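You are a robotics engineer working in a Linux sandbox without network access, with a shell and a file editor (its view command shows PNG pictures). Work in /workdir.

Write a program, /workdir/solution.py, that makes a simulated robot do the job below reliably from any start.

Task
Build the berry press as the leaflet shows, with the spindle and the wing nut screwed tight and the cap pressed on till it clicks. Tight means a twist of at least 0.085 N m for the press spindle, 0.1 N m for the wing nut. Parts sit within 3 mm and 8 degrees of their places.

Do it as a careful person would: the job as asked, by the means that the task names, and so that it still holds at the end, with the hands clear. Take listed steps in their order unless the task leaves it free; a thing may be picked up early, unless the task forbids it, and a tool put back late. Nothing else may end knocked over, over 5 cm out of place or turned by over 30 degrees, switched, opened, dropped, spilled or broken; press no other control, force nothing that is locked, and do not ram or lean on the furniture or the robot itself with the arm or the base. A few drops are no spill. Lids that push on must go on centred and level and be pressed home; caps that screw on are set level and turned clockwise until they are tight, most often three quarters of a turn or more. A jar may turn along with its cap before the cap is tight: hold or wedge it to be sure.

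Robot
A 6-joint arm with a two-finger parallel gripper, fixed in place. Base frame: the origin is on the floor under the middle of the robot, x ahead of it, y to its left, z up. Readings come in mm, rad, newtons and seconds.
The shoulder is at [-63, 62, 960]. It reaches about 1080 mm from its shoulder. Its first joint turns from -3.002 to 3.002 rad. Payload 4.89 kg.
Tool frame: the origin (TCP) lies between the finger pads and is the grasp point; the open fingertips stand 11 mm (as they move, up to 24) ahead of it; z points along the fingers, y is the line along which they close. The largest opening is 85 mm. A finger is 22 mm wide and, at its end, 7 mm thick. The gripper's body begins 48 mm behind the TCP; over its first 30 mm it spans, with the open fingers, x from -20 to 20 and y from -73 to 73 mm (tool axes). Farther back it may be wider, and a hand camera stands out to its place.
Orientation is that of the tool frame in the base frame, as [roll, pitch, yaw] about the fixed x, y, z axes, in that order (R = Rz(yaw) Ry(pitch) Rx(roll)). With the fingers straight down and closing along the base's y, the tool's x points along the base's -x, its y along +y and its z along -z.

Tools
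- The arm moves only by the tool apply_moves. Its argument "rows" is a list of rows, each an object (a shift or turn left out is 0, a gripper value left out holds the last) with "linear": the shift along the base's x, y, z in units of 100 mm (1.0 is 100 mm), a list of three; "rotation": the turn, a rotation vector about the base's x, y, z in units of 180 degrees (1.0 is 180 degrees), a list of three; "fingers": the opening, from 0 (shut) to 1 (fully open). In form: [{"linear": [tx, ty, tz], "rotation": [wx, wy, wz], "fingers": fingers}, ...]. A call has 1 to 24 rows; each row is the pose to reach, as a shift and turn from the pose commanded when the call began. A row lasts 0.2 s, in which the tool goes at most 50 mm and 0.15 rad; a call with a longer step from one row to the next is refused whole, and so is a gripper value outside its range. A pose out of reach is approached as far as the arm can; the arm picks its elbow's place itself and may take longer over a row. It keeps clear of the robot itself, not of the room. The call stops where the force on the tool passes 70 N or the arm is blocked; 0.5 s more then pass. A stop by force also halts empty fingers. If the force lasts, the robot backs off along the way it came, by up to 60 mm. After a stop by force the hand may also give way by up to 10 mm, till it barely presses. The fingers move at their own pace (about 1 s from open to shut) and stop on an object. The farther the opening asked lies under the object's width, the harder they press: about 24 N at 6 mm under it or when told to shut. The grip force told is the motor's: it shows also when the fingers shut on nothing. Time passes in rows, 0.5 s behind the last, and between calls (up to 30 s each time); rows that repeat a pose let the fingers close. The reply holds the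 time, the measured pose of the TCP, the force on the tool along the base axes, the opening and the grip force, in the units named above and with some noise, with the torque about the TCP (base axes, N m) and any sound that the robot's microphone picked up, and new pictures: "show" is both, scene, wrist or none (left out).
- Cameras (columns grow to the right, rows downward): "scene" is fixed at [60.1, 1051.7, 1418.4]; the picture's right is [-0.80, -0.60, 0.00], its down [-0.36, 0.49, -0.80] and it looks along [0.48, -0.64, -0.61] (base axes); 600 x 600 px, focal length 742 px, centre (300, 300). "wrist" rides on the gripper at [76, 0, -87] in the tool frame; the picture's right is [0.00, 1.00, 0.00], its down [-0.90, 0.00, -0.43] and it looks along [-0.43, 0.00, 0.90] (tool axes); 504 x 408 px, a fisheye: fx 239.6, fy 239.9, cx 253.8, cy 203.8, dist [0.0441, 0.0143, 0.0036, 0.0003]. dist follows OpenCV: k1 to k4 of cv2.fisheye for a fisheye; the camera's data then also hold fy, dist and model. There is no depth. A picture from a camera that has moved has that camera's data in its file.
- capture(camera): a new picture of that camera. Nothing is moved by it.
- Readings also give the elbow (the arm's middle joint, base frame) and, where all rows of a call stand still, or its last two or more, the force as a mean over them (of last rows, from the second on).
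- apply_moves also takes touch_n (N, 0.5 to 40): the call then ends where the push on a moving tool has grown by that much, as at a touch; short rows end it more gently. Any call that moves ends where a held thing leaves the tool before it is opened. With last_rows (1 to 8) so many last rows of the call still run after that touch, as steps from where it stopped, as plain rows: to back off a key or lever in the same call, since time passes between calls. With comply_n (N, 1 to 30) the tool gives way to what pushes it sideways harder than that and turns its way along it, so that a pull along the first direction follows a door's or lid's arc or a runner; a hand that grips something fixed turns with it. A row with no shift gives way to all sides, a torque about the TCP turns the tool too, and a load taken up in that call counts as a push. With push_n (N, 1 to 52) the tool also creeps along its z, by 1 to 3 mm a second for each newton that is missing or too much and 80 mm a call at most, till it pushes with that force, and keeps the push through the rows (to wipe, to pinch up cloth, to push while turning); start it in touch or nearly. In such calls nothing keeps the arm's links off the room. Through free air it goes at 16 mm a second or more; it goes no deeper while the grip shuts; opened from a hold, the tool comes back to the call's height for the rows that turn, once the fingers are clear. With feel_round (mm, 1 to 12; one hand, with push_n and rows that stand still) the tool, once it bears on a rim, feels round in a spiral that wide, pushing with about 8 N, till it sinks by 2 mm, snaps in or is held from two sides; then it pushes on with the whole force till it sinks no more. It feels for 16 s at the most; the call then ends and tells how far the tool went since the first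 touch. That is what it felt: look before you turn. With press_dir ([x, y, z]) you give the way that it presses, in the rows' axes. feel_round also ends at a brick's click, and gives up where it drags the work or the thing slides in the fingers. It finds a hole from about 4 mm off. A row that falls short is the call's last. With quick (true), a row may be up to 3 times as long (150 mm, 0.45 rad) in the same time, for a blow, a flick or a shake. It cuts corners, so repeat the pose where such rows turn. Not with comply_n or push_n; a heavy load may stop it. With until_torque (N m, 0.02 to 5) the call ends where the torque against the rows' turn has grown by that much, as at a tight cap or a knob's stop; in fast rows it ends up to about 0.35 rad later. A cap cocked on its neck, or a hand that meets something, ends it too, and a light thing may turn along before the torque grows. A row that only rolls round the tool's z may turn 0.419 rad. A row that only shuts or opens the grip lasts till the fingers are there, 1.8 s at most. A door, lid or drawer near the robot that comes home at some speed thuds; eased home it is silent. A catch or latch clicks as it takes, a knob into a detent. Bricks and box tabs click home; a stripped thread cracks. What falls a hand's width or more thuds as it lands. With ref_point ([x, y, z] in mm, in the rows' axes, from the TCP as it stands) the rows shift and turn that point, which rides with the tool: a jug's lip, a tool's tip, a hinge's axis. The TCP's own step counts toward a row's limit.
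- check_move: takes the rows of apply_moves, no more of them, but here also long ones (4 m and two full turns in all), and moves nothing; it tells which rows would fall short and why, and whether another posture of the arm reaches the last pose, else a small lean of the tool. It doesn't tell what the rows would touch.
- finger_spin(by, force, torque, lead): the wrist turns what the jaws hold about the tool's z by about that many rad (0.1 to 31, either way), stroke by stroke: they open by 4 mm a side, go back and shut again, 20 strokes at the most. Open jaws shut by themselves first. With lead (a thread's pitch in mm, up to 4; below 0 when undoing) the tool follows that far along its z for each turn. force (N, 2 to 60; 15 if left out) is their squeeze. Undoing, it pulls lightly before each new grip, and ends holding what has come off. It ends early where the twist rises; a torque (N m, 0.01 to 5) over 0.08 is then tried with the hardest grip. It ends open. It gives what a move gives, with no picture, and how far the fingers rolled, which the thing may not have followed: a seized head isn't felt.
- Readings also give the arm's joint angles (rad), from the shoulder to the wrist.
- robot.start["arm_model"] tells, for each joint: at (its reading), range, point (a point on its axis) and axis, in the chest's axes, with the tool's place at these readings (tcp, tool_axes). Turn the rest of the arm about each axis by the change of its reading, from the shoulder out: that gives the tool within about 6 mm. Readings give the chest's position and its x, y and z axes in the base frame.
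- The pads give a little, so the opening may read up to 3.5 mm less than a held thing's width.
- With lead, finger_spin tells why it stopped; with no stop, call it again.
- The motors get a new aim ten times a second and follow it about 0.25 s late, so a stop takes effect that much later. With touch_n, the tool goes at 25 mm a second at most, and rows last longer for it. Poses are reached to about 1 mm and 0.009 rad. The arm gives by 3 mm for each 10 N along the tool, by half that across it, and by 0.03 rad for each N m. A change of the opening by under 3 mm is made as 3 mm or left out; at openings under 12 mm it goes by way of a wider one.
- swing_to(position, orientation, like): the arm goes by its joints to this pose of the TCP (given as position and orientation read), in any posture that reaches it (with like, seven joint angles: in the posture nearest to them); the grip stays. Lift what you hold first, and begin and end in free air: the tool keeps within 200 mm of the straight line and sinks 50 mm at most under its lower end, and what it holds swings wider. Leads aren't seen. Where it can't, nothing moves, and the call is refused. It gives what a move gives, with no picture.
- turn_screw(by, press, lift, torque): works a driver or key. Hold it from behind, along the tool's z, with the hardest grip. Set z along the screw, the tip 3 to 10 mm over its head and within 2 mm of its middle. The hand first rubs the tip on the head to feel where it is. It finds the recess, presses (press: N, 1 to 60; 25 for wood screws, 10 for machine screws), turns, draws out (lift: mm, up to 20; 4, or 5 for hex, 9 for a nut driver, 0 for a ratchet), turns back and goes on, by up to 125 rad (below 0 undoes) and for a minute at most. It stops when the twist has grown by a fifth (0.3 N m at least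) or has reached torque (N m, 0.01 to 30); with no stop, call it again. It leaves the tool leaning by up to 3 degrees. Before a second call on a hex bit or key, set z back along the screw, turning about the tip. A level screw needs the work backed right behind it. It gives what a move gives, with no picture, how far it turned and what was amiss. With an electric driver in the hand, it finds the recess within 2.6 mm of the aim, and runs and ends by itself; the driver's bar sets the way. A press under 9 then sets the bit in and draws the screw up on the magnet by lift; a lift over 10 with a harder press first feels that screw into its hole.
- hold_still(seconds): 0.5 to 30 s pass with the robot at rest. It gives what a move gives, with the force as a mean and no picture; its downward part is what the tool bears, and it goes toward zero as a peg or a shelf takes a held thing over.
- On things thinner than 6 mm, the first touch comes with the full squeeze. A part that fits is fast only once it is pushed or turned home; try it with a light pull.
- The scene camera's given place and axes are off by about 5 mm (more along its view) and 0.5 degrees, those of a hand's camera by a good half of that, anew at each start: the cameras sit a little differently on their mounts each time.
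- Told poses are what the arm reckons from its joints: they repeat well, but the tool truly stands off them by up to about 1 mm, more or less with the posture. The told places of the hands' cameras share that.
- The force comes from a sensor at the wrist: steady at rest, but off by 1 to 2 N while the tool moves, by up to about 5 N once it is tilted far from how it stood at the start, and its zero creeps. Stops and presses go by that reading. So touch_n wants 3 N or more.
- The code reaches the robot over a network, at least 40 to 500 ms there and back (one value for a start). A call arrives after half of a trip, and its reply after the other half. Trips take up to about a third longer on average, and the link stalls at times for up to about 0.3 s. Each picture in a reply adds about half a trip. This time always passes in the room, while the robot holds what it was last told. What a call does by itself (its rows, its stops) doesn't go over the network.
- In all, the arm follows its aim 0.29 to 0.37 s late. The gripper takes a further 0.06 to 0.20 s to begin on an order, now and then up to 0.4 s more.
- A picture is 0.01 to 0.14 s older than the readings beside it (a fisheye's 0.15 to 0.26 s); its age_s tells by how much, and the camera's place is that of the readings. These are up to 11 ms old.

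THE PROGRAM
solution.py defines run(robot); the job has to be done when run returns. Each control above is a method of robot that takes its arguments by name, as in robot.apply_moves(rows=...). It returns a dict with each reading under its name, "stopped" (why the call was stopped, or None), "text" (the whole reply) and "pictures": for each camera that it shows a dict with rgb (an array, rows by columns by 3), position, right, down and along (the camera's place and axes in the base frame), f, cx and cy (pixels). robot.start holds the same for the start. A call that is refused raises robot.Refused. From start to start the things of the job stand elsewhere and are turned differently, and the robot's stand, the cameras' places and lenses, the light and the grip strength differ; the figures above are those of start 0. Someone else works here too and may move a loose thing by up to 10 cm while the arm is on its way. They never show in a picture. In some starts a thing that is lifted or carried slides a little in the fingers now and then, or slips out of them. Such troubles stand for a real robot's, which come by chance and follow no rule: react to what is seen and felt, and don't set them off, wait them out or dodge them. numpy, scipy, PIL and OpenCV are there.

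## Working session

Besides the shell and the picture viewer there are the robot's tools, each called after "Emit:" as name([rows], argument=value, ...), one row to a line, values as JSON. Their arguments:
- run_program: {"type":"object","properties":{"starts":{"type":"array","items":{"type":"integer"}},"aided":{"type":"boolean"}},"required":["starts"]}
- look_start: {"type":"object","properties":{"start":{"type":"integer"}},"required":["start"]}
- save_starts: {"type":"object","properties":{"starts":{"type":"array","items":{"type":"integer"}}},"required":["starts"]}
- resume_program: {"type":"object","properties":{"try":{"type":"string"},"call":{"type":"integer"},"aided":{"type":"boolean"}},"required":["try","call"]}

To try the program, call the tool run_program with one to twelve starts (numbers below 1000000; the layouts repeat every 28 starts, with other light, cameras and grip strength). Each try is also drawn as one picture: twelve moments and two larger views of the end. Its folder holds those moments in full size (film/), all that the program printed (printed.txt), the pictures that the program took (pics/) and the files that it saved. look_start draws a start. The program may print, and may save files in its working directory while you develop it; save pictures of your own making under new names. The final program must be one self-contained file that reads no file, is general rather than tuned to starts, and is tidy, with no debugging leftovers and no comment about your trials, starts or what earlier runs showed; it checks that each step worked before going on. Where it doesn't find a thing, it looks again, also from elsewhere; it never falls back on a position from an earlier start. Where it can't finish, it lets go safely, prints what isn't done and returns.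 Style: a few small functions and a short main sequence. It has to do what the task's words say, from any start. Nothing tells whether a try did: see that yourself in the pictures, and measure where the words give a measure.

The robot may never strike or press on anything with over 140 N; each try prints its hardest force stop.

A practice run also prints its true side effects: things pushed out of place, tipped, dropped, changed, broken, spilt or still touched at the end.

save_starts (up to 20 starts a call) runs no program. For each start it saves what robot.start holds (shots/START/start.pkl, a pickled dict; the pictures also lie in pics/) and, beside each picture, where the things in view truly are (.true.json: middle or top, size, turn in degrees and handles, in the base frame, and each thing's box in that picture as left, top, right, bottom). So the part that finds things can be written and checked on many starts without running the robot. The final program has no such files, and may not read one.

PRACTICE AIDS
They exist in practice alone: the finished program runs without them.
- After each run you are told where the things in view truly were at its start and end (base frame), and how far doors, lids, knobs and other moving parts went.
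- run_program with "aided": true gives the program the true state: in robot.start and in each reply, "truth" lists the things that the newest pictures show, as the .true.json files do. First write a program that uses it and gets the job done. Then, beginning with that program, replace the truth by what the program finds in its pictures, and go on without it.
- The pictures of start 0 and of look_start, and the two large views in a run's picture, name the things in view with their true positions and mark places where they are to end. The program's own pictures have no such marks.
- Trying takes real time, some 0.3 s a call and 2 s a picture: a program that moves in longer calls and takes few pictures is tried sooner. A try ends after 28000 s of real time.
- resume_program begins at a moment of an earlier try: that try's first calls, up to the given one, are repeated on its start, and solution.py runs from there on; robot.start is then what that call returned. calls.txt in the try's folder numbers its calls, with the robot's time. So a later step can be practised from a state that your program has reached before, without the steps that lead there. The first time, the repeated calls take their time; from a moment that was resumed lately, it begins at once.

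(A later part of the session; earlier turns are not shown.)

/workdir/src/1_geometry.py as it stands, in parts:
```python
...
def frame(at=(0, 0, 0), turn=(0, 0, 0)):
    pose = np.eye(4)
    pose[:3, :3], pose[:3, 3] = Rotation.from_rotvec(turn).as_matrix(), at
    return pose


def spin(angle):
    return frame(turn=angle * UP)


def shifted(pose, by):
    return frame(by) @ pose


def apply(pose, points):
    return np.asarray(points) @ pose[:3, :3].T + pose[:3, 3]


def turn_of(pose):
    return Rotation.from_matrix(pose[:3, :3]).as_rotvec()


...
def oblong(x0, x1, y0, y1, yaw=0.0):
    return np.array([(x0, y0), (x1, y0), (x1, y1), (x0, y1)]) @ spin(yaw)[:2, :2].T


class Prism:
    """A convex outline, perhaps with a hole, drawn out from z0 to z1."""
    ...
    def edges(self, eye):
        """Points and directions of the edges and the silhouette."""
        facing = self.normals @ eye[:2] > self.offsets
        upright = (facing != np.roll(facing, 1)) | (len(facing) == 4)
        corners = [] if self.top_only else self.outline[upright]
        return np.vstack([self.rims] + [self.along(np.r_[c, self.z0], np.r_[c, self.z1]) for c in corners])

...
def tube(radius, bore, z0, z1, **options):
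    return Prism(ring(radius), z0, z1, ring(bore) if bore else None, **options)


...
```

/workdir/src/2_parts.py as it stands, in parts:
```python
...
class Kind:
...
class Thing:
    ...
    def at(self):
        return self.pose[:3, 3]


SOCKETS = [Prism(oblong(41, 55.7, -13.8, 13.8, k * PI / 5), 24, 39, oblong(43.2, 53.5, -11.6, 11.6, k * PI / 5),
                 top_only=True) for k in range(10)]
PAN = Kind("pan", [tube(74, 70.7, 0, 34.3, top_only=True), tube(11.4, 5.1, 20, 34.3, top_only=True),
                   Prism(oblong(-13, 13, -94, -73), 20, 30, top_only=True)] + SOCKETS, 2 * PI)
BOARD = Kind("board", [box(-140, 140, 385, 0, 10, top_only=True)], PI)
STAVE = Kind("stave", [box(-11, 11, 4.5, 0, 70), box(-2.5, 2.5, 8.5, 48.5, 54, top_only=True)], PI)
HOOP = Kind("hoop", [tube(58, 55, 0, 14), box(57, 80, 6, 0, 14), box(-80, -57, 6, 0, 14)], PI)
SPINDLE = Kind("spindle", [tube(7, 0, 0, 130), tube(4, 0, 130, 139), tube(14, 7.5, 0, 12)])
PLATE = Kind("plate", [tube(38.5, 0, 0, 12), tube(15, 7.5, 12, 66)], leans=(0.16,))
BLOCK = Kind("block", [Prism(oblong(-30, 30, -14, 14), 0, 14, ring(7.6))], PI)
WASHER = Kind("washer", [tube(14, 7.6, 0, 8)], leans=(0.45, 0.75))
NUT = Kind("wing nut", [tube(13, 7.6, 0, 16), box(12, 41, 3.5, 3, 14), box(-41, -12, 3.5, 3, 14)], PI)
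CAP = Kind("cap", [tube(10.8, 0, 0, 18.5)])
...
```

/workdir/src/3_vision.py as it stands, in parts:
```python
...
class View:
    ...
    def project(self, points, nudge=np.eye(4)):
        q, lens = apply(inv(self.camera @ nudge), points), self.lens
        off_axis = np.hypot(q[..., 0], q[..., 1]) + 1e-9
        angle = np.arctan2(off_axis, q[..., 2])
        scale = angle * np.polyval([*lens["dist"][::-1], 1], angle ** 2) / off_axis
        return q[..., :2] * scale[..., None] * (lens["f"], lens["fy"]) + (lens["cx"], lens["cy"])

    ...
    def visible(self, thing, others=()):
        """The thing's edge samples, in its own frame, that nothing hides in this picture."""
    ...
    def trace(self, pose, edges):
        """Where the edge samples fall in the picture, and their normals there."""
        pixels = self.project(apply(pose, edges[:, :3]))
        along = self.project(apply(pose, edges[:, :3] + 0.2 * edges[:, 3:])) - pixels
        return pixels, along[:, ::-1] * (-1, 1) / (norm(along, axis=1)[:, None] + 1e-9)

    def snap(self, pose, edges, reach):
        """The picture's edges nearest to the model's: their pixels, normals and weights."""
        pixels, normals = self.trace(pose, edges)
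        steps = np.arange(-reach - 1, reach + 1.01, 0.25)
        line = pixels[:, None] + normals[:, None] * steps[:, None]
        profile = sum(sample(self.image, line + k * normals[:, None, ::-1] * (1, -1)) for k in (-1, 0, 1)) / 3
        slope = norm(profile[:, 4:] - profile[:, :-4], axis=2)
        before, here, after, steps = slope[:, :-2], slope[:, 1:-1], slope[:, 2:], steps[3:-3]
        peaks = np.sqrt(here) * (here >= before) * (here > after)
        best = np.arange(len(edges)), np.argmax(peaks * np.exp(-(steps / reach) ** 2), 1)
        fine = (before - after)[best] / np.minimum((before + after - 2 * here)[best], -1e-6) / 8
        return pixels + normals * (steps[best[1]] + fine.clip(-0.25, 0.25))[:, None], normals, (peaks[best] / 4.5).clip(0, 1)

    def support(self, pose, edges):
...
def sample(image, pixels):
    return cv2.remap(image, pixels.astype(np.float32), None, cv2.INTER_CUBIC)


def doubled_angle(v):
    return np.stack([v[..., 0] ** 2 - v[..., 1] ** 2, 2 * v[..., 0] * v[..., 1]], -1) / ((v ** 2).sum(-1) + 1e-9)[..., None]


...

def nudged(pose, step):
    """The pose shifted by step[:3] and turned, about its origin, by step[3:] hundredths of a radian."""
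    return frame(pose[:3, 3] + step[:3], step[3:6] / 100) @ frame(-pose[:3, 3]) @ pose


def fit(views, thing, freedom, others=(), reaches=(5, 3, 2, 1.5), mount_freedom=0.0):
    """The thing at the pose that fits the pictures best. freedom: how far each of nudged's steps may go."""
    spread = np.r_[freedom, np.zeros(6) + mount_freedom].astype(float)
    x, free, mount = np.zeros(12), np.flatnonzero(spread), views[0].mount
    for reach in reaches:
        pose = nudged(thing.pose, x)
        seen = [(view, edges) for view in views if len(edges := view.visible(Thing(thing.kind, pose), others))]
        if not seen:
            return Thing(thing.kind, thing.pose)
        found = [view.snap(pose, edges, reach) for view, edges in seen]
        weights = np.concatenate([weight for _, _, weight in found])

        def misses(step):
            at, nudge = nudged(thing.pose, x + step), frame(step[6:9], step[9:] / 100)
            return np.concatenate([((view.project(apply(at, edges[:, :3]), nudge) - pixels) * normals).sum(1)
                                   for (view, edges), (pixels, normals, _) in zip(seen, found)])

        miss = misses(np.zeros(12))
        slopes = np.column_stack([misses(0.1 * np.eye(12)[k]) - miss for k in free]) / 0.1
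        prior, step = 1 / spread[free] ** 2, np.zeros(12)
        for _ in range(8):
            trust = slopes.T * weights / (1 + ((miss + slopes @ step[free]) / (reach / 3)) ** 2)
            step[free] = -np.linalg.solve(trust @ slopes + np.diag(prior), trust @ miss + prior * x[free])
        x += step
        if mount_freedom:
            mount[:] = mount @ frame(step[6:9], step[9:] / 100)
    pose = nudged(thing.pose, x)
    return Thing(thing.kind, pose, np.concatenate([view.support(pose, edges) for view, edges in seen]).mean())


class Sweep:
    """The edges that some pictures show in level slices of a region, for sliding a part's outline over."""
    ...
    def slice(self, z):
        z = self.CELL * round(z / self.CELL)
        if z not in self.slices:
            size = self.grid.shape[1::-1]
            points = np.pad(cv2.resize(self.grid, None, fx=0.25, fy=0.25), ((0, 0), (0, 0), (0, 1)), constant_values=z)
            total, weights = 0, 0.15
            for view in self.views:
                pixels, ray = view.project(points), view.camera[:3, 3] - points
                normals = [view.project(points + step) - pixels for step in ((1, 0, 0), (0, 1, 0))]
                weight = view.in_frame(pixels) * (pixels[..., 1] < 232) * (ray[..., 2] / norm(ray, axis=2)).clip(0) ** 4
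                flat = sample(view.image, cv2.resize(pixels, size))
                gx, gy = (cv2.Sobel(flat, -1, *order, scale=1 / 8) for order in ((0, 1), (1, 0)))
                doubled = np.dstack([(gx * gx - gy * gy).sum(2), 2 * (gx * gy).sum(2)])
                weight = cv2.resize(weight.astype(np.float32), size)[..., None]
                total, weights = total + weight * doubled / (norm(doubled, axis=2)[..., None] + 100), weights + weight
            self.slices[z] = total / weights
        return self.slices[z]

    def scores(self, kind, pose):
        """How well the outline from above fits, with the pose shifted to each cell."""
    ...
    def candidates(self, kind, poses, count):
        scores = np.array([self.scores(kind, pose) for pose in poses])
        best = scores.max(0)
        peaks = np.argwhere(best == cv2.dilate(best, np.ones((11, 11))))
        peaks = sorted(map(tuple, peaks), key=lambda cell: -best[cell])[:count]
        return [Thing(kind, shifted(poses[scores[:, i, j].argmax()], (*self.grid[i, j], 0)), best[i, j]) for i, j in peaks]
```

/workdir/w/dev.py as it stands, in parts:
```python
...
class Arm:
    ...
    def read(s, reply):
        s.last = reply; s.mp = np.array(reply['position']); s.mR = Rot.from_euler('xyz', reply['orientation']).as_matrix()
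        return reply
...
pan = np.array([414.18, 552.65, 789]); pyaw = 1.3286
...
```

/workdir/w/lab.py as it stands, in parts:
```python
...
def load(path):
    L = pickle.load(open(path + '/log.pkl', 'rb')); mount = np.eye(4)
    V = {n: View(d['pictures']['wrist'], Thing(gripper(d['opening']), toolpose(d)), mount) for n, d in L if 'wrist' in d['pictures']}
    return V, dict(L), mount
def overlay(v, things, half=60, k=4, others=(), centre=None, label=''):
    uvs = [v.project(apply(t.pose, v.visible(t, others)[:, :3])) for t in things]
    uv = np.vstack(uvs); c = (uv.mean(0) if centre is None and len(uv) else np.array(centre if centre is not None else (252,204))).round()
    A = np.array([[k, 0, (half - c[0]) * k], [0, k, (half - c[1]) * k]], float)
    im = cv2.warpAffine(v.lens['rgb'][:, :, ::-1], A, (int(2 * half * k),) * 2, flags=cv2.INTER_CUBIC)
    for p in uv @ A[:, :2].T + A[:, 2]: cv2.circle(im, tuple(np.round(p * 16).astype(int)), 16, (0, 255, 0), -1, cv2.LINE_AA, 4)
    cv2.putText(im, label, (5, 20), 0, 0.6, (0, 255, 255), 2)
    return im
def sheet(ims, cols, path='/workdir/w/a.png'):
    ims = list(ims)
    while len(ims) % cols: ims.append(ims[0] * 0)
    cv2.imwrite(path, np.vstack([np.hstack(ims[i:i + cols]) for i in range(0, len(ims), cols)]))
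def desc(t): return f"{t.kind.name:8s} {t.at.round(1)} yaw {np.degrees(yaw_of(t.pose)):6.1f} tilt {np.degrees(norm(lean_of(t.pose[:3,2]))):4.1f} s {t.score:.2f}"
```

View /workdir/w/a.png

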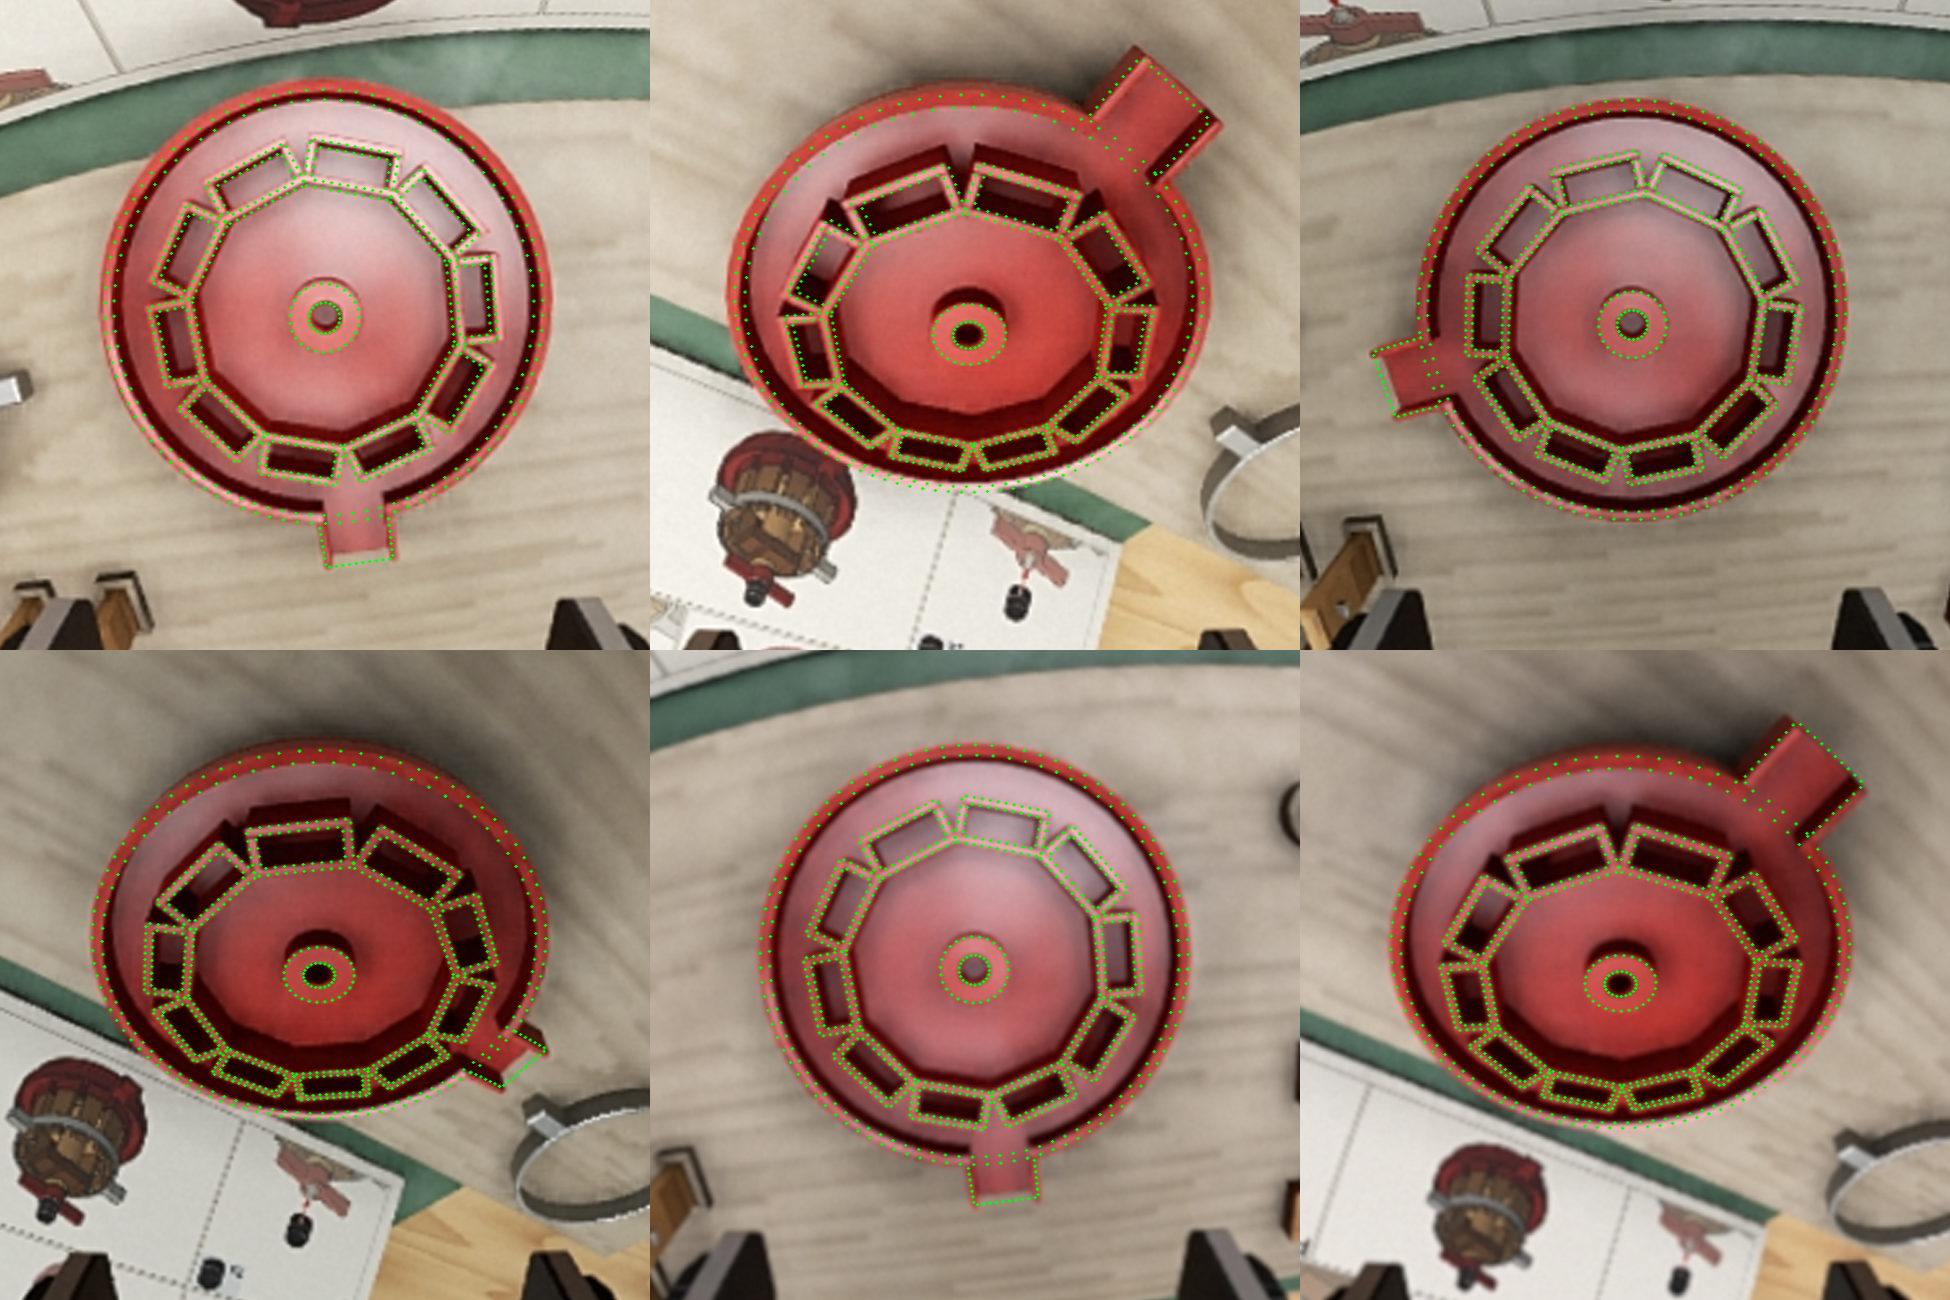

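```bash
cd /workdir; python3 - <<'E'
import re
p='src/3_vision.py'; s=open(p).read()
s=s.replace('''    def snap(self, pose, edges, reach):
        """The picture's edges nearest to the model's: their pixels, normals and weights."""
        pixels, normals = self.trace(pose, edges)
''','''    def best_shift(self, pixels, normals, slide):
        """The shift, of up to slide pixels, that lays an outline best on the picture's edges."""
        pixels, normals = (a[::1 + len(a) // 300] for a in (pixels, normals))
        shifts = np.mgrid[-slide:slide + 1, -slide:slide + 1].reshape(2, -1).T
        support = (sample(self.edge_map, pixels + shifts[:, None]) * doubled_angle(normals)).sum((1, 2))
        return shifts[np.argmax(support * (1 - 0.1 * norm(shifts, axis=1) / max(slide, 1)))]

    def snap(self, pose, edges, reach, slide):
        """The picture's edges nearest to the model's: their pixels, normals and weights."""
        pixels, normals = self.trace(pose, edges)
        pixels += self.best_shift(pixels, normals, slide)
''')
s=s.replace('''        return pixels + normals * (steps[best[1]] + fine.clip(-0.25, 0.25))[:, None], normals, (peaks[best] / 4.5).clip(0, 1)
''','''        weights = (peaks[best] / 4.5).clip(0, 1) ** 2 * 100 / (len(edges) + 30)
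        return pixels + normals * (steps[best[1]] + fine.clip(-0.25, 0.25))[:, None], normals, weights
''')
s=s.replace("reaches=(5, 3, 2, 1.5), mount_freedom=0.0):","slide=6, mount_freedom=0.0):")
s=s.replace("    for reach in reaches:\n","    for reach, slide in ((3, slide), (2.5, slide // 2), (2, 0), (1.5, 0), (1.5, 0)):\n")
s=s.replace("view.snap(pose, edges, reach)","view.snap(pose, edges, reach, slide)")
s=s.replace('''        for _ in range(8):
            trust = slopes.T * weights / (1 + ((miss + slopes @ step[free]) / (reach / 3)) ** 2)
''','''        for tolerance in np.geomspace(reach + slide, reach / 3, 10):
            trust = slopes.T * weights / (1 + ((miss + slopes @ step[free]) / tolerance) ** 2)
''')
s=s.replace("        if mount_freedom:\n","        if np.any(mount_freedom):\n")
s=s.replace("                normals = [view.project(points + step) - pixels for step in ((1, 0, 0), (0, 1, 0))]\n","")
open(p,'w').write(s)
p='src/2_parts.py'; s=open(p).read()
s=s.replace('''Prism(oblong(-13, 13, -94, -73), 20, 30, top_only=True)] + SOCKETS''','''SPOUT] + SOCKETS''')
s=s.replace('PAN = Kind','SPOUT = Prism(oblong(-13, 13, -94, -73), 20, 30, top_only=True)\nPAN = Kind')
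open(p,'w').write(s)
E
cat > w/t12.py <<'E'
exec(open('/workdir/w/lab.py').read())
D=[]
for s in (1,2,3,4,8,11):
    V,L,mount=load(f'runs/016_start{s}'); t=[t for t in L['start']['truth'] if 'pan' in t['name']][0]
    yaw=np.radians(t['yaw']); true=frame((*t['centre'][:2],750),yaw*UP)@frame((0,10,0))
    vs=[V[f'pan{k}'] for k in range(5)]; t0=time.time()
    p=fit(vs,Thing(PAN,shifted(true,(2,3,0))@spin(0.04)),(9,9,5,0,0,9),slide=14,mount_freedom=(3,3,4,.6,.6,.6))
    print(s,true[:2,3],t['yaw'],desc(p),mount[:3,3],turn_of(mount)*100,round(time.time()-t0,2))
    print('  ',np.array([fit([v],p,(5,5,0,0,0,5),slide=0).at[:2]-p.at[:2] for v in vs]).ravel())
    D.append((vs,p))
    pickle.dump((mount,p.pose),open(f'w/cal{s}.pkl','wb'))
# per-edge residuals: solve radial and height offsets for each ring
def offsets(kind,name,sel,direction):
    A=[];b=[];W=[]
    for vs,p in D:
        for v in vs:
            e=v.visible(p); e=e[sel(e)]
            if not len(e): continue
            px,n,w=v.snap(p.pose,e,2,0); base=v.project(apply(p.pose,e[:,:3]))
            A.append(np.c_[((v.project(apply(p.pose,e[:,:3]+direction(e)*.1))-base)*n).sum(1)/.1,((v.project(apply(p.pose,e[:,:3]+UP*.1))-base)*n).sum(1)/.1]); b.append(((px-base)*n).sum(1)); W.append(w/w.max())
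    A=np.vstack(A);b=np.concatenate(b);W=np.concatenate(W);x=np.zeros(2)
    for _ in range(10):
        w=W/(1+((b-A@x)/.4)**2); x=np.linalg.solve(A.T*w@A,A.T*w@b)
    print(name,x,'mad',np.median(abs(b-A@x)).round(2),'w',W.mean().round(2))
r=lambda e:np.hypot(e[:,0],e[:,1]); rad=lambda e:e[:,:3]*(1,1,0)/r(e)[:,None]
for R in (74,70.7,11.4,5.1): offsets(PAN,R,lambda e:abs(r(e)-R)<.3,rad)
def loc(e):
    a=np.round(np.arctan2(e[:,1],e[:,0])/(PI/5))*PI/5; return np.c_[np.cos(a),np.sin(a),0*a],np.c_[-np.sin(a),np.cos(a),0*a]
for R in (41,43.2,53.5,55.7): offsets(PAN,R,lambda e:(abs((loc(e)[0]*e[:,:3]).sum(1)-R)<.1)&(e[:,2]>38),lambda e:loc(e)[0])
for R in (11.6,13.8): offsets(PAN,R,lambda e:(abs(abs((loc(e)[1]*e[:,:3]).sum(1))-R)<.1)&(e[:,2]>38),lambda e:loc(e)[1]*np.sign((loc(e)[1]*e[:,:3]).sum(1))[:,None])
offsets(PAN,'spout side',lambda e:(e[:,1]<-74.5)&(abs(e[:,0])>12.9),lambda e:e[:,:3]*(1/13,0,0))
offsets(PAN,'spout end',lambda e:(e[:,1]<-93.9),lambda e:e[:,:3]*(0,1/94,0))
E
python3 w/t12.py
```

```text
1 [395.51 598.09] -72.0 pan      [395.8 598.8 749. ] yaw  -69.6 tilt  0.0 s 0.46 [1.63 3.36 0.08] [-0.35  0.16  0.06] 0.32
   [-0.08 -0.03  0.01 -0.1  -0.01  0.06  0.09 -0.04  0.01  0.23]
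2 [547.66 535.  ] -60.0 pan      [547.5 535.4 748.7] yaw  -59.6 tilt  0.0 s 0.53 [ 3.44 -2.26 -1.38] [-0.03  0.3  -0.18] 0.33
   [-0.07 -0.04 -0.05 -0.06  0.1  -0.16  0.1   0.06 -0.07  0.2 ]
3 [543. 615.] -90.0 pan      [544.  615.  749.3] yaw  -90.1 tilt  0.0 s 0.58 [ 1.96  0.29 -4.09] [-0.12 -0.04  0.17] 0.31
   [-0.02 -0.03 -0.12  0.03  0.12 -0.16  0.04 -0.01 -0.    0.18]
4 [654. 557.] -90.0 pan      [653.9 557.3 749.9] yaw  -89.2 tilt  0.0 s 0.35 [0.36 1.62 0.15] [ 0.35  0.08 -0.07] 0.31
   [ 0.15 -0.08  0.41  0.72 -0.08 -0.07 -0.42  0.15 -0.28 -0.85]
8 [532.39 538.1 ] -172.0 pan      [532.7 538.1 748.5] yaw -171.9 tilt  0.0 s 0.59 [-0.52 -0.98 -1.91] [-0.11  0.18  0.02] 0.31
   [-0.02  0.05 -0.06 -0.15 -0.09  0.09  0.15 -0.06 -0.04  0.1 ]
11 [565. 520.] -90.0 pan      [564.7 520.3 749.7] yaw  -89.8 tilt  0.0 s 0.54 [ 1.2  -0.1  -1.66] [-0.22  0.3   0.15] 0.32
   [ 0.01 -0.09  0.07  0.07 -0.03  0.02 -0.05 -0.08  0.    0.08]
74 [ 0.6  -0.13] mad 0.41 w 0.93
70.7 [-0.07 -0.43] mad 0.2 w 0.92
11.4 [-0.08 -0.66] mad 0.3 w 0.81
5.1 [-0.2  -0.78] mad 0.37 w 1.0
41 [-0.21 -0.6 ] mad 0.21 w 0.96
43.2 [0.06 0.59] mad 0.25 w 0.99
53.5 [-0.01 -0.42] mad 0.2 w 0.95
55.7 [0.18 0.76] mad 0.3 w 0.88
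11.6 [-0.09  0.07] mad 0.25 w 0.94
13.8 [0.17 0.29] mad 0.31 w 0.89
spout side [-0.18  0.41] mad 0.74 w 0.93
spout end [0.2  1.32] mad 0.69 w 0.61
```

```bash
cd /workdir; python3 - <<'E'
p='src/3_vision.py'; s=open(p).read()
s=s.replace('''        support = (sample(self.edge_map, pixels + shifts[:, None]) * doubled_angle(normals)).sum((1, 2))
        return shifts[np.argmax(support * (1 - 0.1 * norm(shifts, axis=1) / max(slide, 1)))]
''','''        support = (sample(self.edge_map, pixels + shifts[:, None]) * doubled_angle(normals)).sum((1, 2))
        support = cv2.GaussianBlur(support.reshape(2 * slide + 1, -1), (0, 0), 1.0).ravel()
        return shifts[np.argmax(support * (1 - 0.1 * norm(shifts, axis=1) / max(slide, 1)))]
''')
s=s.replace("((3, slide), (2.5, slide // 2), (2, 0), (1.5, 0), (1.5, 0))","((1, slide), (3, slide // 2), (2.5, 0), (2, 0), (1.5, 0))")
s=s.replace('''        seen = [(view, edges) for view in views if len(edges := view.visible(Thing(thing.kind, pose), others))]
''','''        seen = sightings(views, Thing(thing.kind, pose), others)
''')
s=s.replace('''    pose = nudged(thing.pose, x)
    return Thing(thing.kind, pose, np.concatenate([view.support(pose, edges) for view, edges in seen]).mean())
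''','''    return rated(views, Thing(thing.kind, nudged(thing.pose, x)), others)
''')
s=s.replace('''def nudged(''','''def sightings(views, thing, others):
    return [(view, edges) for view in views if len(edges := view.visible(thing, others))]


def rated(views, thing, others=()):
    """The thing, scored by how much of its outline the pictures show."""
    support = [view.support(thing.pose, edges) for view, edges in sightings(views, thing, others)]
    return Thing(thing.kind, thing.pose, sum(map(np.sum, support)) / (sum(map(len, support)) + 5))


def best(things):
    return max(things, key=lambda thing: thing.score)


def nudged(''')
s=s.replace("best = np.arange(len(edges)), np","pick = np.arange(len(edges)), np").replace("[best]","[pick]").replace("steps[best[1]]","steps[pick[1]]")
s=s.replace('''        best = scores.max(0)
        peaks = np.argwhere(best == cv2.dilate(best, np.ones((11, 11))))
        peaks = sorted(map(tuple, peaks), key=lambda cell: -best[cell])[:count]
        return [Thing(kind, shifted(poses[scores[:, i, j].argmax()], (*self.grid[i, j], 0)), best[i, j]) for i, j in peaks]''','''        top = scores.max(0)
        peaks = np.argwhere(top == cv2.dilate(top, np.ones((11, 11))))
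        peaks = sorted(map(tuple, peaks), key=lambda cell: -top[cell])[:count]
        return [Thing(kind, shifted(poses[scores[:, i, j].argmax()], (*self.grid[i, j], 0)), top[i, j]) for i, j in peaks]''')
s+='''

def calibrate(views, pan):
    """The pan's pose; the camera's mount, which the views share, is corrected along with it."""
    mount_freedom = (3, 3, 4, 0.6, 0.6, 0.6)
    pose = fit(views, Thing(Kind("rings", PAN.solids[:2]), pan.pose), (9, 9, 0.3, 0, 0, 0), (), 14, mount_freedom).pose
    for solids, turns in ((SOCKETS, np.radians(np.arange(36))), ([SPOUT], np.arange(10) * PI / 5)):
        pose = best(rated(views, Thing(Kind("detail", solids), pose @ spin(turn))) for turn in turns).pose
    return fit(views, Thing(PAN, pose), (2, 2, 0.3, 0, 0, 3), (), 0, mount_freedom)
'''
open(p,'w').write(s)
p='src/2_parts.py'; s=open(p).read()
s=s.replace("tube(74, 70.7, 0, 34.3, top_only=True), tube(11.4, 5.1, 20, 34.3,","tube(74.3, 70.7, 0, 34, top_only=True), tube(11.4, 5, 20, 34,").replace("-94, -73), 20, 30","-94, -73), 20, 31")
open(p,'w').write(s)
E
cat > w/t13.py <<'E'
exec(open('/workdir/w/lab.py').read())
out=[]
for s in (1,2,3,4,8,11):
    V,L,mount=load(f'runs/016_start{s}'); t=[t for t in L['start']['truth'] if 'pan' in t['name']][0]
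    yaw=np.radians(t['yaw']); true=frame((*t['centre'][:2],750),yaw*UP)@frame((0,10,0))
    vs=[V[f'pan{k}'] for k in range(5)]; t0=time.time()
    p=calibrate(vs,Thing(PAN,shifted(true,(2,4,0))@spin(1)))
    print(s,true[:2,3],t['yaw'],desc(p),mount[:3,3],turn_of(mount)*100,round(time.time()-t0,2))
    print('  ',np.array([fit([v],p,(5,5,0,0,0,5),slide=0).at[:2]-p.at[:2] for v in vs]).ravel())
    pickle.dump((mount,p.pose),open(f'w/cal{s}.pkl','wb'))
    sw=Sweep([V[f's{k}'] for k in range(11)],(200,-100),(790,1000))
    for kind,n in ((HOOP,1),(STAVE,10),(SPINDLE,1),(PLATE,1),(BLOCK,2),(NUT,1),(CAP,1),(WASHER,1)):
        t0=time.time()
        poses=[frame((0,0,z),a*UP) for z in (740,750) for a in (np.arange(0,kind.period,PI/24) if kind.period else [0])]
        c=sw.candidates(kind,poses,n+3)
        tr=[t for t in L['start']['truth'] if kind.name in t['name']]
        print('   ',kind.name,round(time.time()-t0,1),' '.join(('*' if any(norm(x.at[:2]-t['centre'][:2])<8 for t in tr) else '')+(f'{x.at[0]:.0f},{x.at[1]:.0f},{x.at[2]:.0f}:' if n<10 else '')+f'{x.score:.2f}' for x in c))
    if s in (4,8): 
        im=np.hstack([cv2.applyColorMap((norm(sw.slice(z),axis=2)*300).clip(0,255).astype(np.uint8),cv2.COLORMAP_INFERNO) for z in (750,820)]); out.append(cv2.resize(im,None,fx=1.7,fy=1.7))
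sheet(out,1)
E
python3 w/t13.py
```

```text
1 [395.51 598.09] -72.0 pan      [395.8 598.8 749.8] yaw  -72.3 tilt  0.0 s 0.58 [ 2.06  4.   -0.37] [-0.2  -0.03  0.06] 1.12
   [-0.11 -0.01  0.04 -0.06 -0.19 -0.14  0.2   0.02  0.02  0.2 ]
    hoop 1.7 *544,808,750:0.62 404,614,750:0.36 386,616,750:0.36 412,596,750:0.31
    stave 1.4 *0.35 *0.33 *0.32 *0.32 *0.32 *0.30 0.30 *0.29 *0.28 *0.28 0.27 0.26 0.25
    spindle 0.9 352,300,750:0.44 344,354,750:0.43 560,430,750:0.36 464,176,750:0.34
    plate 0.3 *554,308,750:0.57 392,598,750:0.31 380,402,750:0.25 350,298,740:0.21
    block 0.7 *380,406,750:0.59 *450,404,750:0.50 462,178,750:0.39 352,298,750:0.34 344,354,750:0.33
    wing nut 1.3 464,178,740:0.50 344,354,750:0.36 352,298,750:0.31 652,646,740:0.27
    cap 0.3 344,354,750:0.68 462,178,750:0.62 350,302,740:0.60 380,404,750:0.37
    washer 0.2 *350,300,750:0.73 344,354,750:0.60 462,178,750:0.55 560,430,750:0.40
2 [547.66 535.  ] -60.0 pan      [547.4 535.3 749.7] yaw  -59.6 tilt  0.0 s 0.54 [ 3.54 -1.73 -2.04] [ 0.03  0.26 -0.18] 1.13
   [-0.08 -0.02 -0.02  0.03 -0.2  -0.36  0.21  0.1  -0.03  0.17]
    hoop 1.8 *642,756,750:0.60 536,546,750:0.38 560,552,750:0.34 542,518,750:0.34
    stave 1.3 *0.37 *0.33 *0.33 *0.31 *0.30 *0.29 *0.28 *0.27 0.25 0.24 0.24 0.24 *0.23
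    spindle 0.8 436,294,750:0.48 494,154,750:0.38 658,380,750:0.33 548,354,750:0.29
    plate 0.4 *626,128,750:0.36 546,536,750:0.30 572,532,750:0.20 548,354,750:0.20
    block 0.7 *548,354,750:0.57 *444,358,750:0.55 436,294,750:0.37 492,152,750:0.36 432,242,750:0.36
    wing nut 1.3 432,242,750:0.54 434,294,750:0.35 492,152,740:0.34 418,718,740:0.33
    cap 0.4 494,154,750:0.75 436,294,750:0.70 432,240,750:0.56 442,358,750:0.42
    washer 0.2 *436,294,750:0.75 494,154,750:0.60 432,244,750:0.42 444,358,750:0.34
3 [543. 615.] -90.0 pan      [543.9 615.1 749.8] yaw  -90.2 tilt  0.0 s 0.59 [ 2.32  0.83 -4.36] [ 0.03 -0.23  0.28] 1.16
   [-0.04 -0.05 -0.07  0.06 -0.   -0.26  0.12  0.05 -0.03  0.16]
    hoop 1.7 *544,806,750:0.62 552,634,750:0.34 538,594,750:0.33 534,630,750:0.33
    stave 1.4 *0.38 *0.34 *0.34 *0.33 *0.33 *0.32 *0.31 *0.30 0.30 *0.29 0.24 0.23 0.23
    spindle 0.8 434,130,740:0.41 526,192,740:0.33 358,236,750:0.28 562,428,750:0.27
    plate 0.4 *556,308,750:0.58 544,614,750:0.31 432,132,740:0.21 450,404,750:0.20
    block 0.7 *340,420,750:0.53 *450,402,750:0.53 358,236,750:0.34 434,130,740:0.33 376,920,740:0.32
    wing nut 1.3 358,236,750:0.57 526,196,740:0.31 636,714,740:0.29 434,130,740:0.28
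    cap 0.3 432,130,740:0.80 358,236,750:0.56 524,192,740:0.49 450,404,750:0.38
    washer 0.2 434,130,740:0.65 *526,190,750:0.55 358,236,750:0.42 560,430,750:0.38
4 [654. 557.] -90.0 pan      [653.9 557.3 750.1] yaw  -90.8 tilt  0.0 s 0.35 [ 0.1   2.1  -0.75] [ 0.27  0.19 -0.14] 1.15
   [ 0.04 -0.12  0.42  0.79  0.37 -0.11 -0.13  0.1  -0.27 -0.05]
    hoop 1.8 *648,758,750:0.56 654,554,750:0.32 660,566,750:0.32 672,570,750:0.32
    stave 1.4 *0.28 *0.26 *0.26 0.25 *0.25 0.23 *0.23 0.22 0.22 0.22 *0.22 0.22 0.22
    spindle 0.9 616,96,750:0.40 548,192,750:0.35 660,378,750:0.21 506,118,750:0.20
    plate 0.4 *506,118,750:0.39 658,550,750:0.22 690,564,750:0.20 532,758,750:0.20
    block 0.7 *548,352,750:0.38 *444,388,750:0.34 616,96,750:0.32 550,192,750:0.30 366,-24,750:0.29
    wing nut 1.3 462,228,750:0.44 746,370,750:0.32 418,716,750:0.31 754,682,740:0.30
    cap 0.3 620,96,740:0.58 552,194,750:0.58 458,228,750:0.45 444,384,750:0.33
    washer 0.2 *618,96,750:0.67 548,192,750:0.53 458,230,750:0.28 660,378,750:0.28
8 [532.39 538.1 ] -172.0 pan      [532.6 538.1 749.5] yaw -172.0 tilt  0.0 s 0.60 [-0.61 -0.07 -2.53] [0.11 0.22 0.05] 1.14
   [-0.06  0.07 -0.   -0.04 -0.33 -0.1   0.28 -0.03 -0.    0.08]
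    hoop 1.7 *544,756,750:0.65 536,520,750:0.34 542,550,750:0.34 536,538,740:0.33
    stave 1.3 *0.36 *0.34 *0.31 *0.30 *0.28 *0.28 *0.28 *0.27 *0.26 0.26 0.25 0.24 *0.23
    spindle 0.9 560,378,750:0.48 450,194,750:0.42 380,234,750:0.33 556,146,740:0.32
    plate 0.3 *430,108,740:0.62 532,538,750:0.27 380,354,750:0.23 450,354,750:0.20
    block 0.7 *380,354,750:0.62 *452,354,750:0.50 380,234,750:0.34 452,194,750:0.33 436,100,750:0.30
    wing nut 1.3 380,234,750:0.61 556,146,740:0.40 450,194,750:0.31 642,532,750:0.30
    cap 0.3 450,194,750:0.79 382,232,750:0.55 556,144,740:0.52 558,374,750:0.47
    washer 0.2 450,194,750:0.68 *556,144,750:0.53 380,234,750:0.45 560,378,750:0.42
11 [565. 520.] -90.0 pan      [564.7 520.3 749.9] yaw  -89.9 tilt  0.0 s 0.55 [ 1.04  0.13 -1.76] [-0.15  0.35  0.29] 1.16
   [-0.02 -0.1   0.08  0.07 -0.08 -0.02 -0.02 -0.05 -0.02  0.08]
    hoop 1.7 *592,758,750:0.64 564,524,740:0.35 570,500,750:0.33 556,502,750:0.32
    stave 1.4 *0.36 *0.35 *0.34 *0.33 *0.31 *0.30 *0.29 *0.26 0.26 0.25 0.25 *0.24 0.24
    spindle 0.8 524,76,740:0.40 610,380,750:0.35 388,284,750:0.29 416,146,740:0.25
    plate 0.4 *604,260,750:0.60 564,520,750:0.32 430,354,750:0.24 498,354,750:0.19
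    block 0.7 *430,354,750:0.61 *498,354,750:0.54 390,286,750:0.37 528,78,740:0.35 616,266,750:0.31
    wing nut 1.3 390,286,750:0.57 422,146,740:0.35 524,76,740:0.35 368,718,740:0.31
    cap 0.4 526,76,740:0.81 390,288,750:0.56 422,146,740:0.47 428,354,750:0.42
    washer 0.2 526,76,740:0.66 390,286,750:0.46 *422,146,750:0.42 612,266,750:0.36
```

View /workdir/w/a.png

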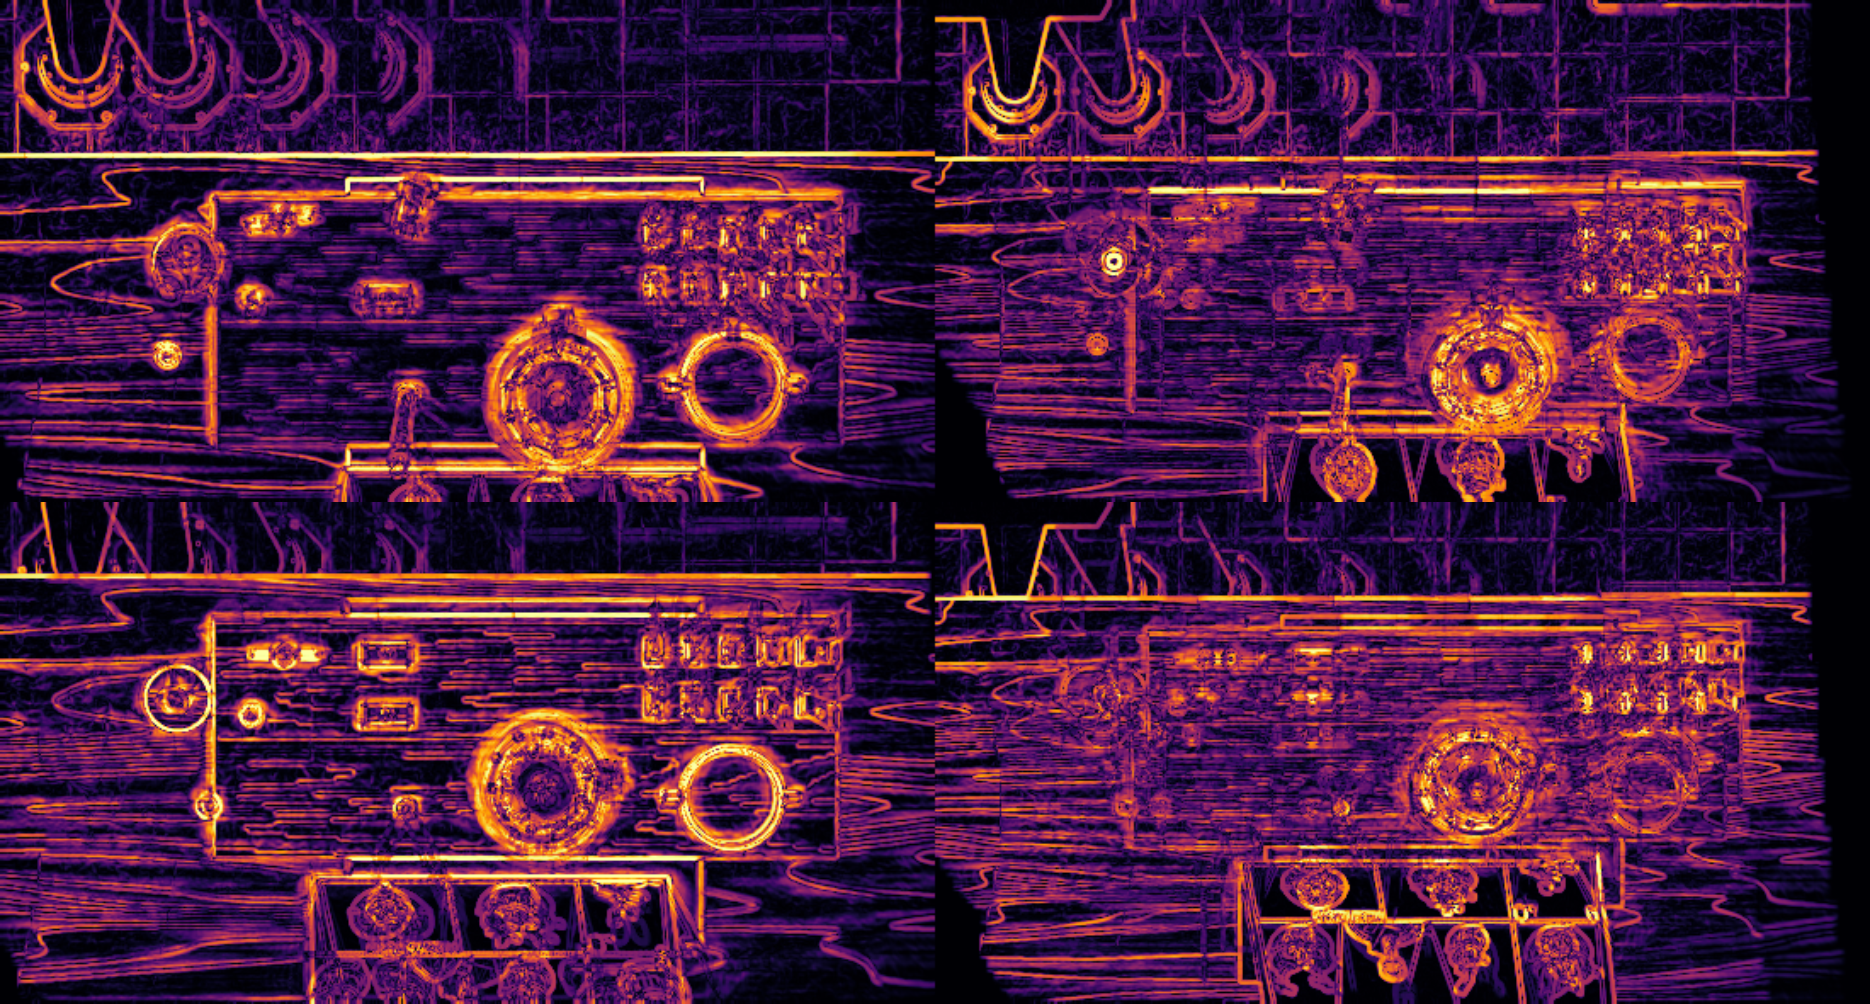

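```bash
cd /workdir; cat > w/t14.py <<'E'
exec(open('/workdir/w/lab.py').read())
for s in (1,2,3,4,8,11):
    V,L,mount=load(f'runs/016_start{s}'); c=V['pan0'].lens
    print(s,{k:v for k,v in c.items() if k not in('rgb','position','right','down','along')},c['rgb'].shape, (inv(V['pan0'].hand.pose)@V['pan0'].told)[:3,3])
V,L,mount=load(f'runs/016_start4'); m,P=pickle.load(open('w/cal4.pkl','rb')); mount[:]=m
out=[]
for k in range(5):
    v=V[f'pan{k}']; d=L[f'pan{k}']; print(d['time'],v.lens['age_s'],np.array(d['position'])-d['cmd'][0], (inv(v.hand.pose)@v.told)[:3,3])
    c=[fit([v],Thing(PAN,shifted(P,(0,0,dz))@spin(a)),(9,9,9,3,3,9),slide=8) for dz in (-8,-4,0,4,8) for a in (-.03,0,.03)]
    print('  ',desc(rated([v],Thing(PAN,P))),'|',desc(best(c))); out.append(overlay(v,[Thing(PAN,P)],125,2.6))
sheet(out,3)
E
python3 w/t14.py
```

```text
1 {'f': 239.6, 'cx': 253.8, 'cy': 203.8, 'fy': 239.9, 'dist': array([0.04, 0.01, 0.  , 0.  ]), 'model': 'fisheye', 'age_s': 0.21} (408, 504, 3) [ 76.28  -0.41 -86.55]
2 {'f': 239.6, 'cx': 253.8, 'cy': 203.8, 'fy': 239.9, 'dist': array([0.04, 0.01, 0.  , 0.  ]), 'model': 'fisheye', 'age_s': 0.232} (408, 504, 3) [ 75.81  -0.38 -86.35]
3 {'f': 239.6, 'cx': 253.8, 'cy': 203.8, 'fy': 239.9, 'dist': array([0.04, 0.01, 0.  , 0.  ]), 'model': 'fisheye', 'age_s': 0.193} (408, 504, 3) [ 76.36   0.43 -86.17]
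4 {'f': 239.6, 'cx': 253.8, 'cy': 203.8, 'fy': 239.9, 'dist': array([0.04, 0.01, 0.  , 0.  ]), 'model': 'fisheye', 'age_s': 0.174} (408, 504, 3) [ 76.47  -0.18 -86.35]
8 {'f': 239.6, 'cx': 253.8, 'cy': 203.8, 'fy': 239.9, 'dist': array([0.04, 0.01, 0.  , 0.  ]), 'model': 'fisheye', 'age_s': 0.193} (408, 504, 3) [ 76.79   0.01 -86.25]
11 {'f': 239.6, 'cx': 253.8, 'cy': 203.8, 'fy': 239.9, 'dist': array([0.04, 0.01, 0.  , 0.  ]), 'model': 'fisheye', 'age_s': 0.249} (408, 504, 3) [ 77.     0.23 -86.35]
33.1 0.174 [0.13 0.01 0.3 ] [ 76.47  -0.18 -86.35]
   pan      [653.9 557.3 750.1] yaw  -90.8 tilt  0.0 s 0.44 | pan      [655.3 556.9 759.5] yaw  -90.1 tilt  0.2 s 0.63
37.1 0.172 [0.28 0.23 0.5 ] [ 75.99  -0.31 -86.45]
   pan      [653.9 557.3 750.1] yaw  -90.8 tilt  0.0 s 0.31 | pan      [654.2 556.1 759.7] yaw  -90.1 tilt  0.2 s 0.64
40.2 0.154 [0.17 0.43 0.1 ] [ 76.07  -0.02 -86.42]
   pan      [653.9 557.3 750.1] yaw  -90.8 tilt  0.0 s 0.32 | pan      [649.4 553.9 757.9] yaw  -90.2 tilt  0.3 s 0.64
43.1 0.173 [ 0.33 -0.12  0.5 ] [ 76.26   0.48 -86.47]
   pan      [653.9 557.3 750.1] yaw  -90.8 tilt  0.0 s 0.41 | pan      [652.8 557.5 759.2] yaw  -90.2 tilt  0.2 s 0.61
47.2 0.181 [ 0.2  0.1 -0.2] [ 76.81   0.28 -86.47]
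   pan      [653.9 557.3 750.1] yaw  -90.8 tilt  0.0 s 0.26 | pan      [654.5 558.8 760. ] yaw  -90.1 tilt  0.1 s 0.58
```

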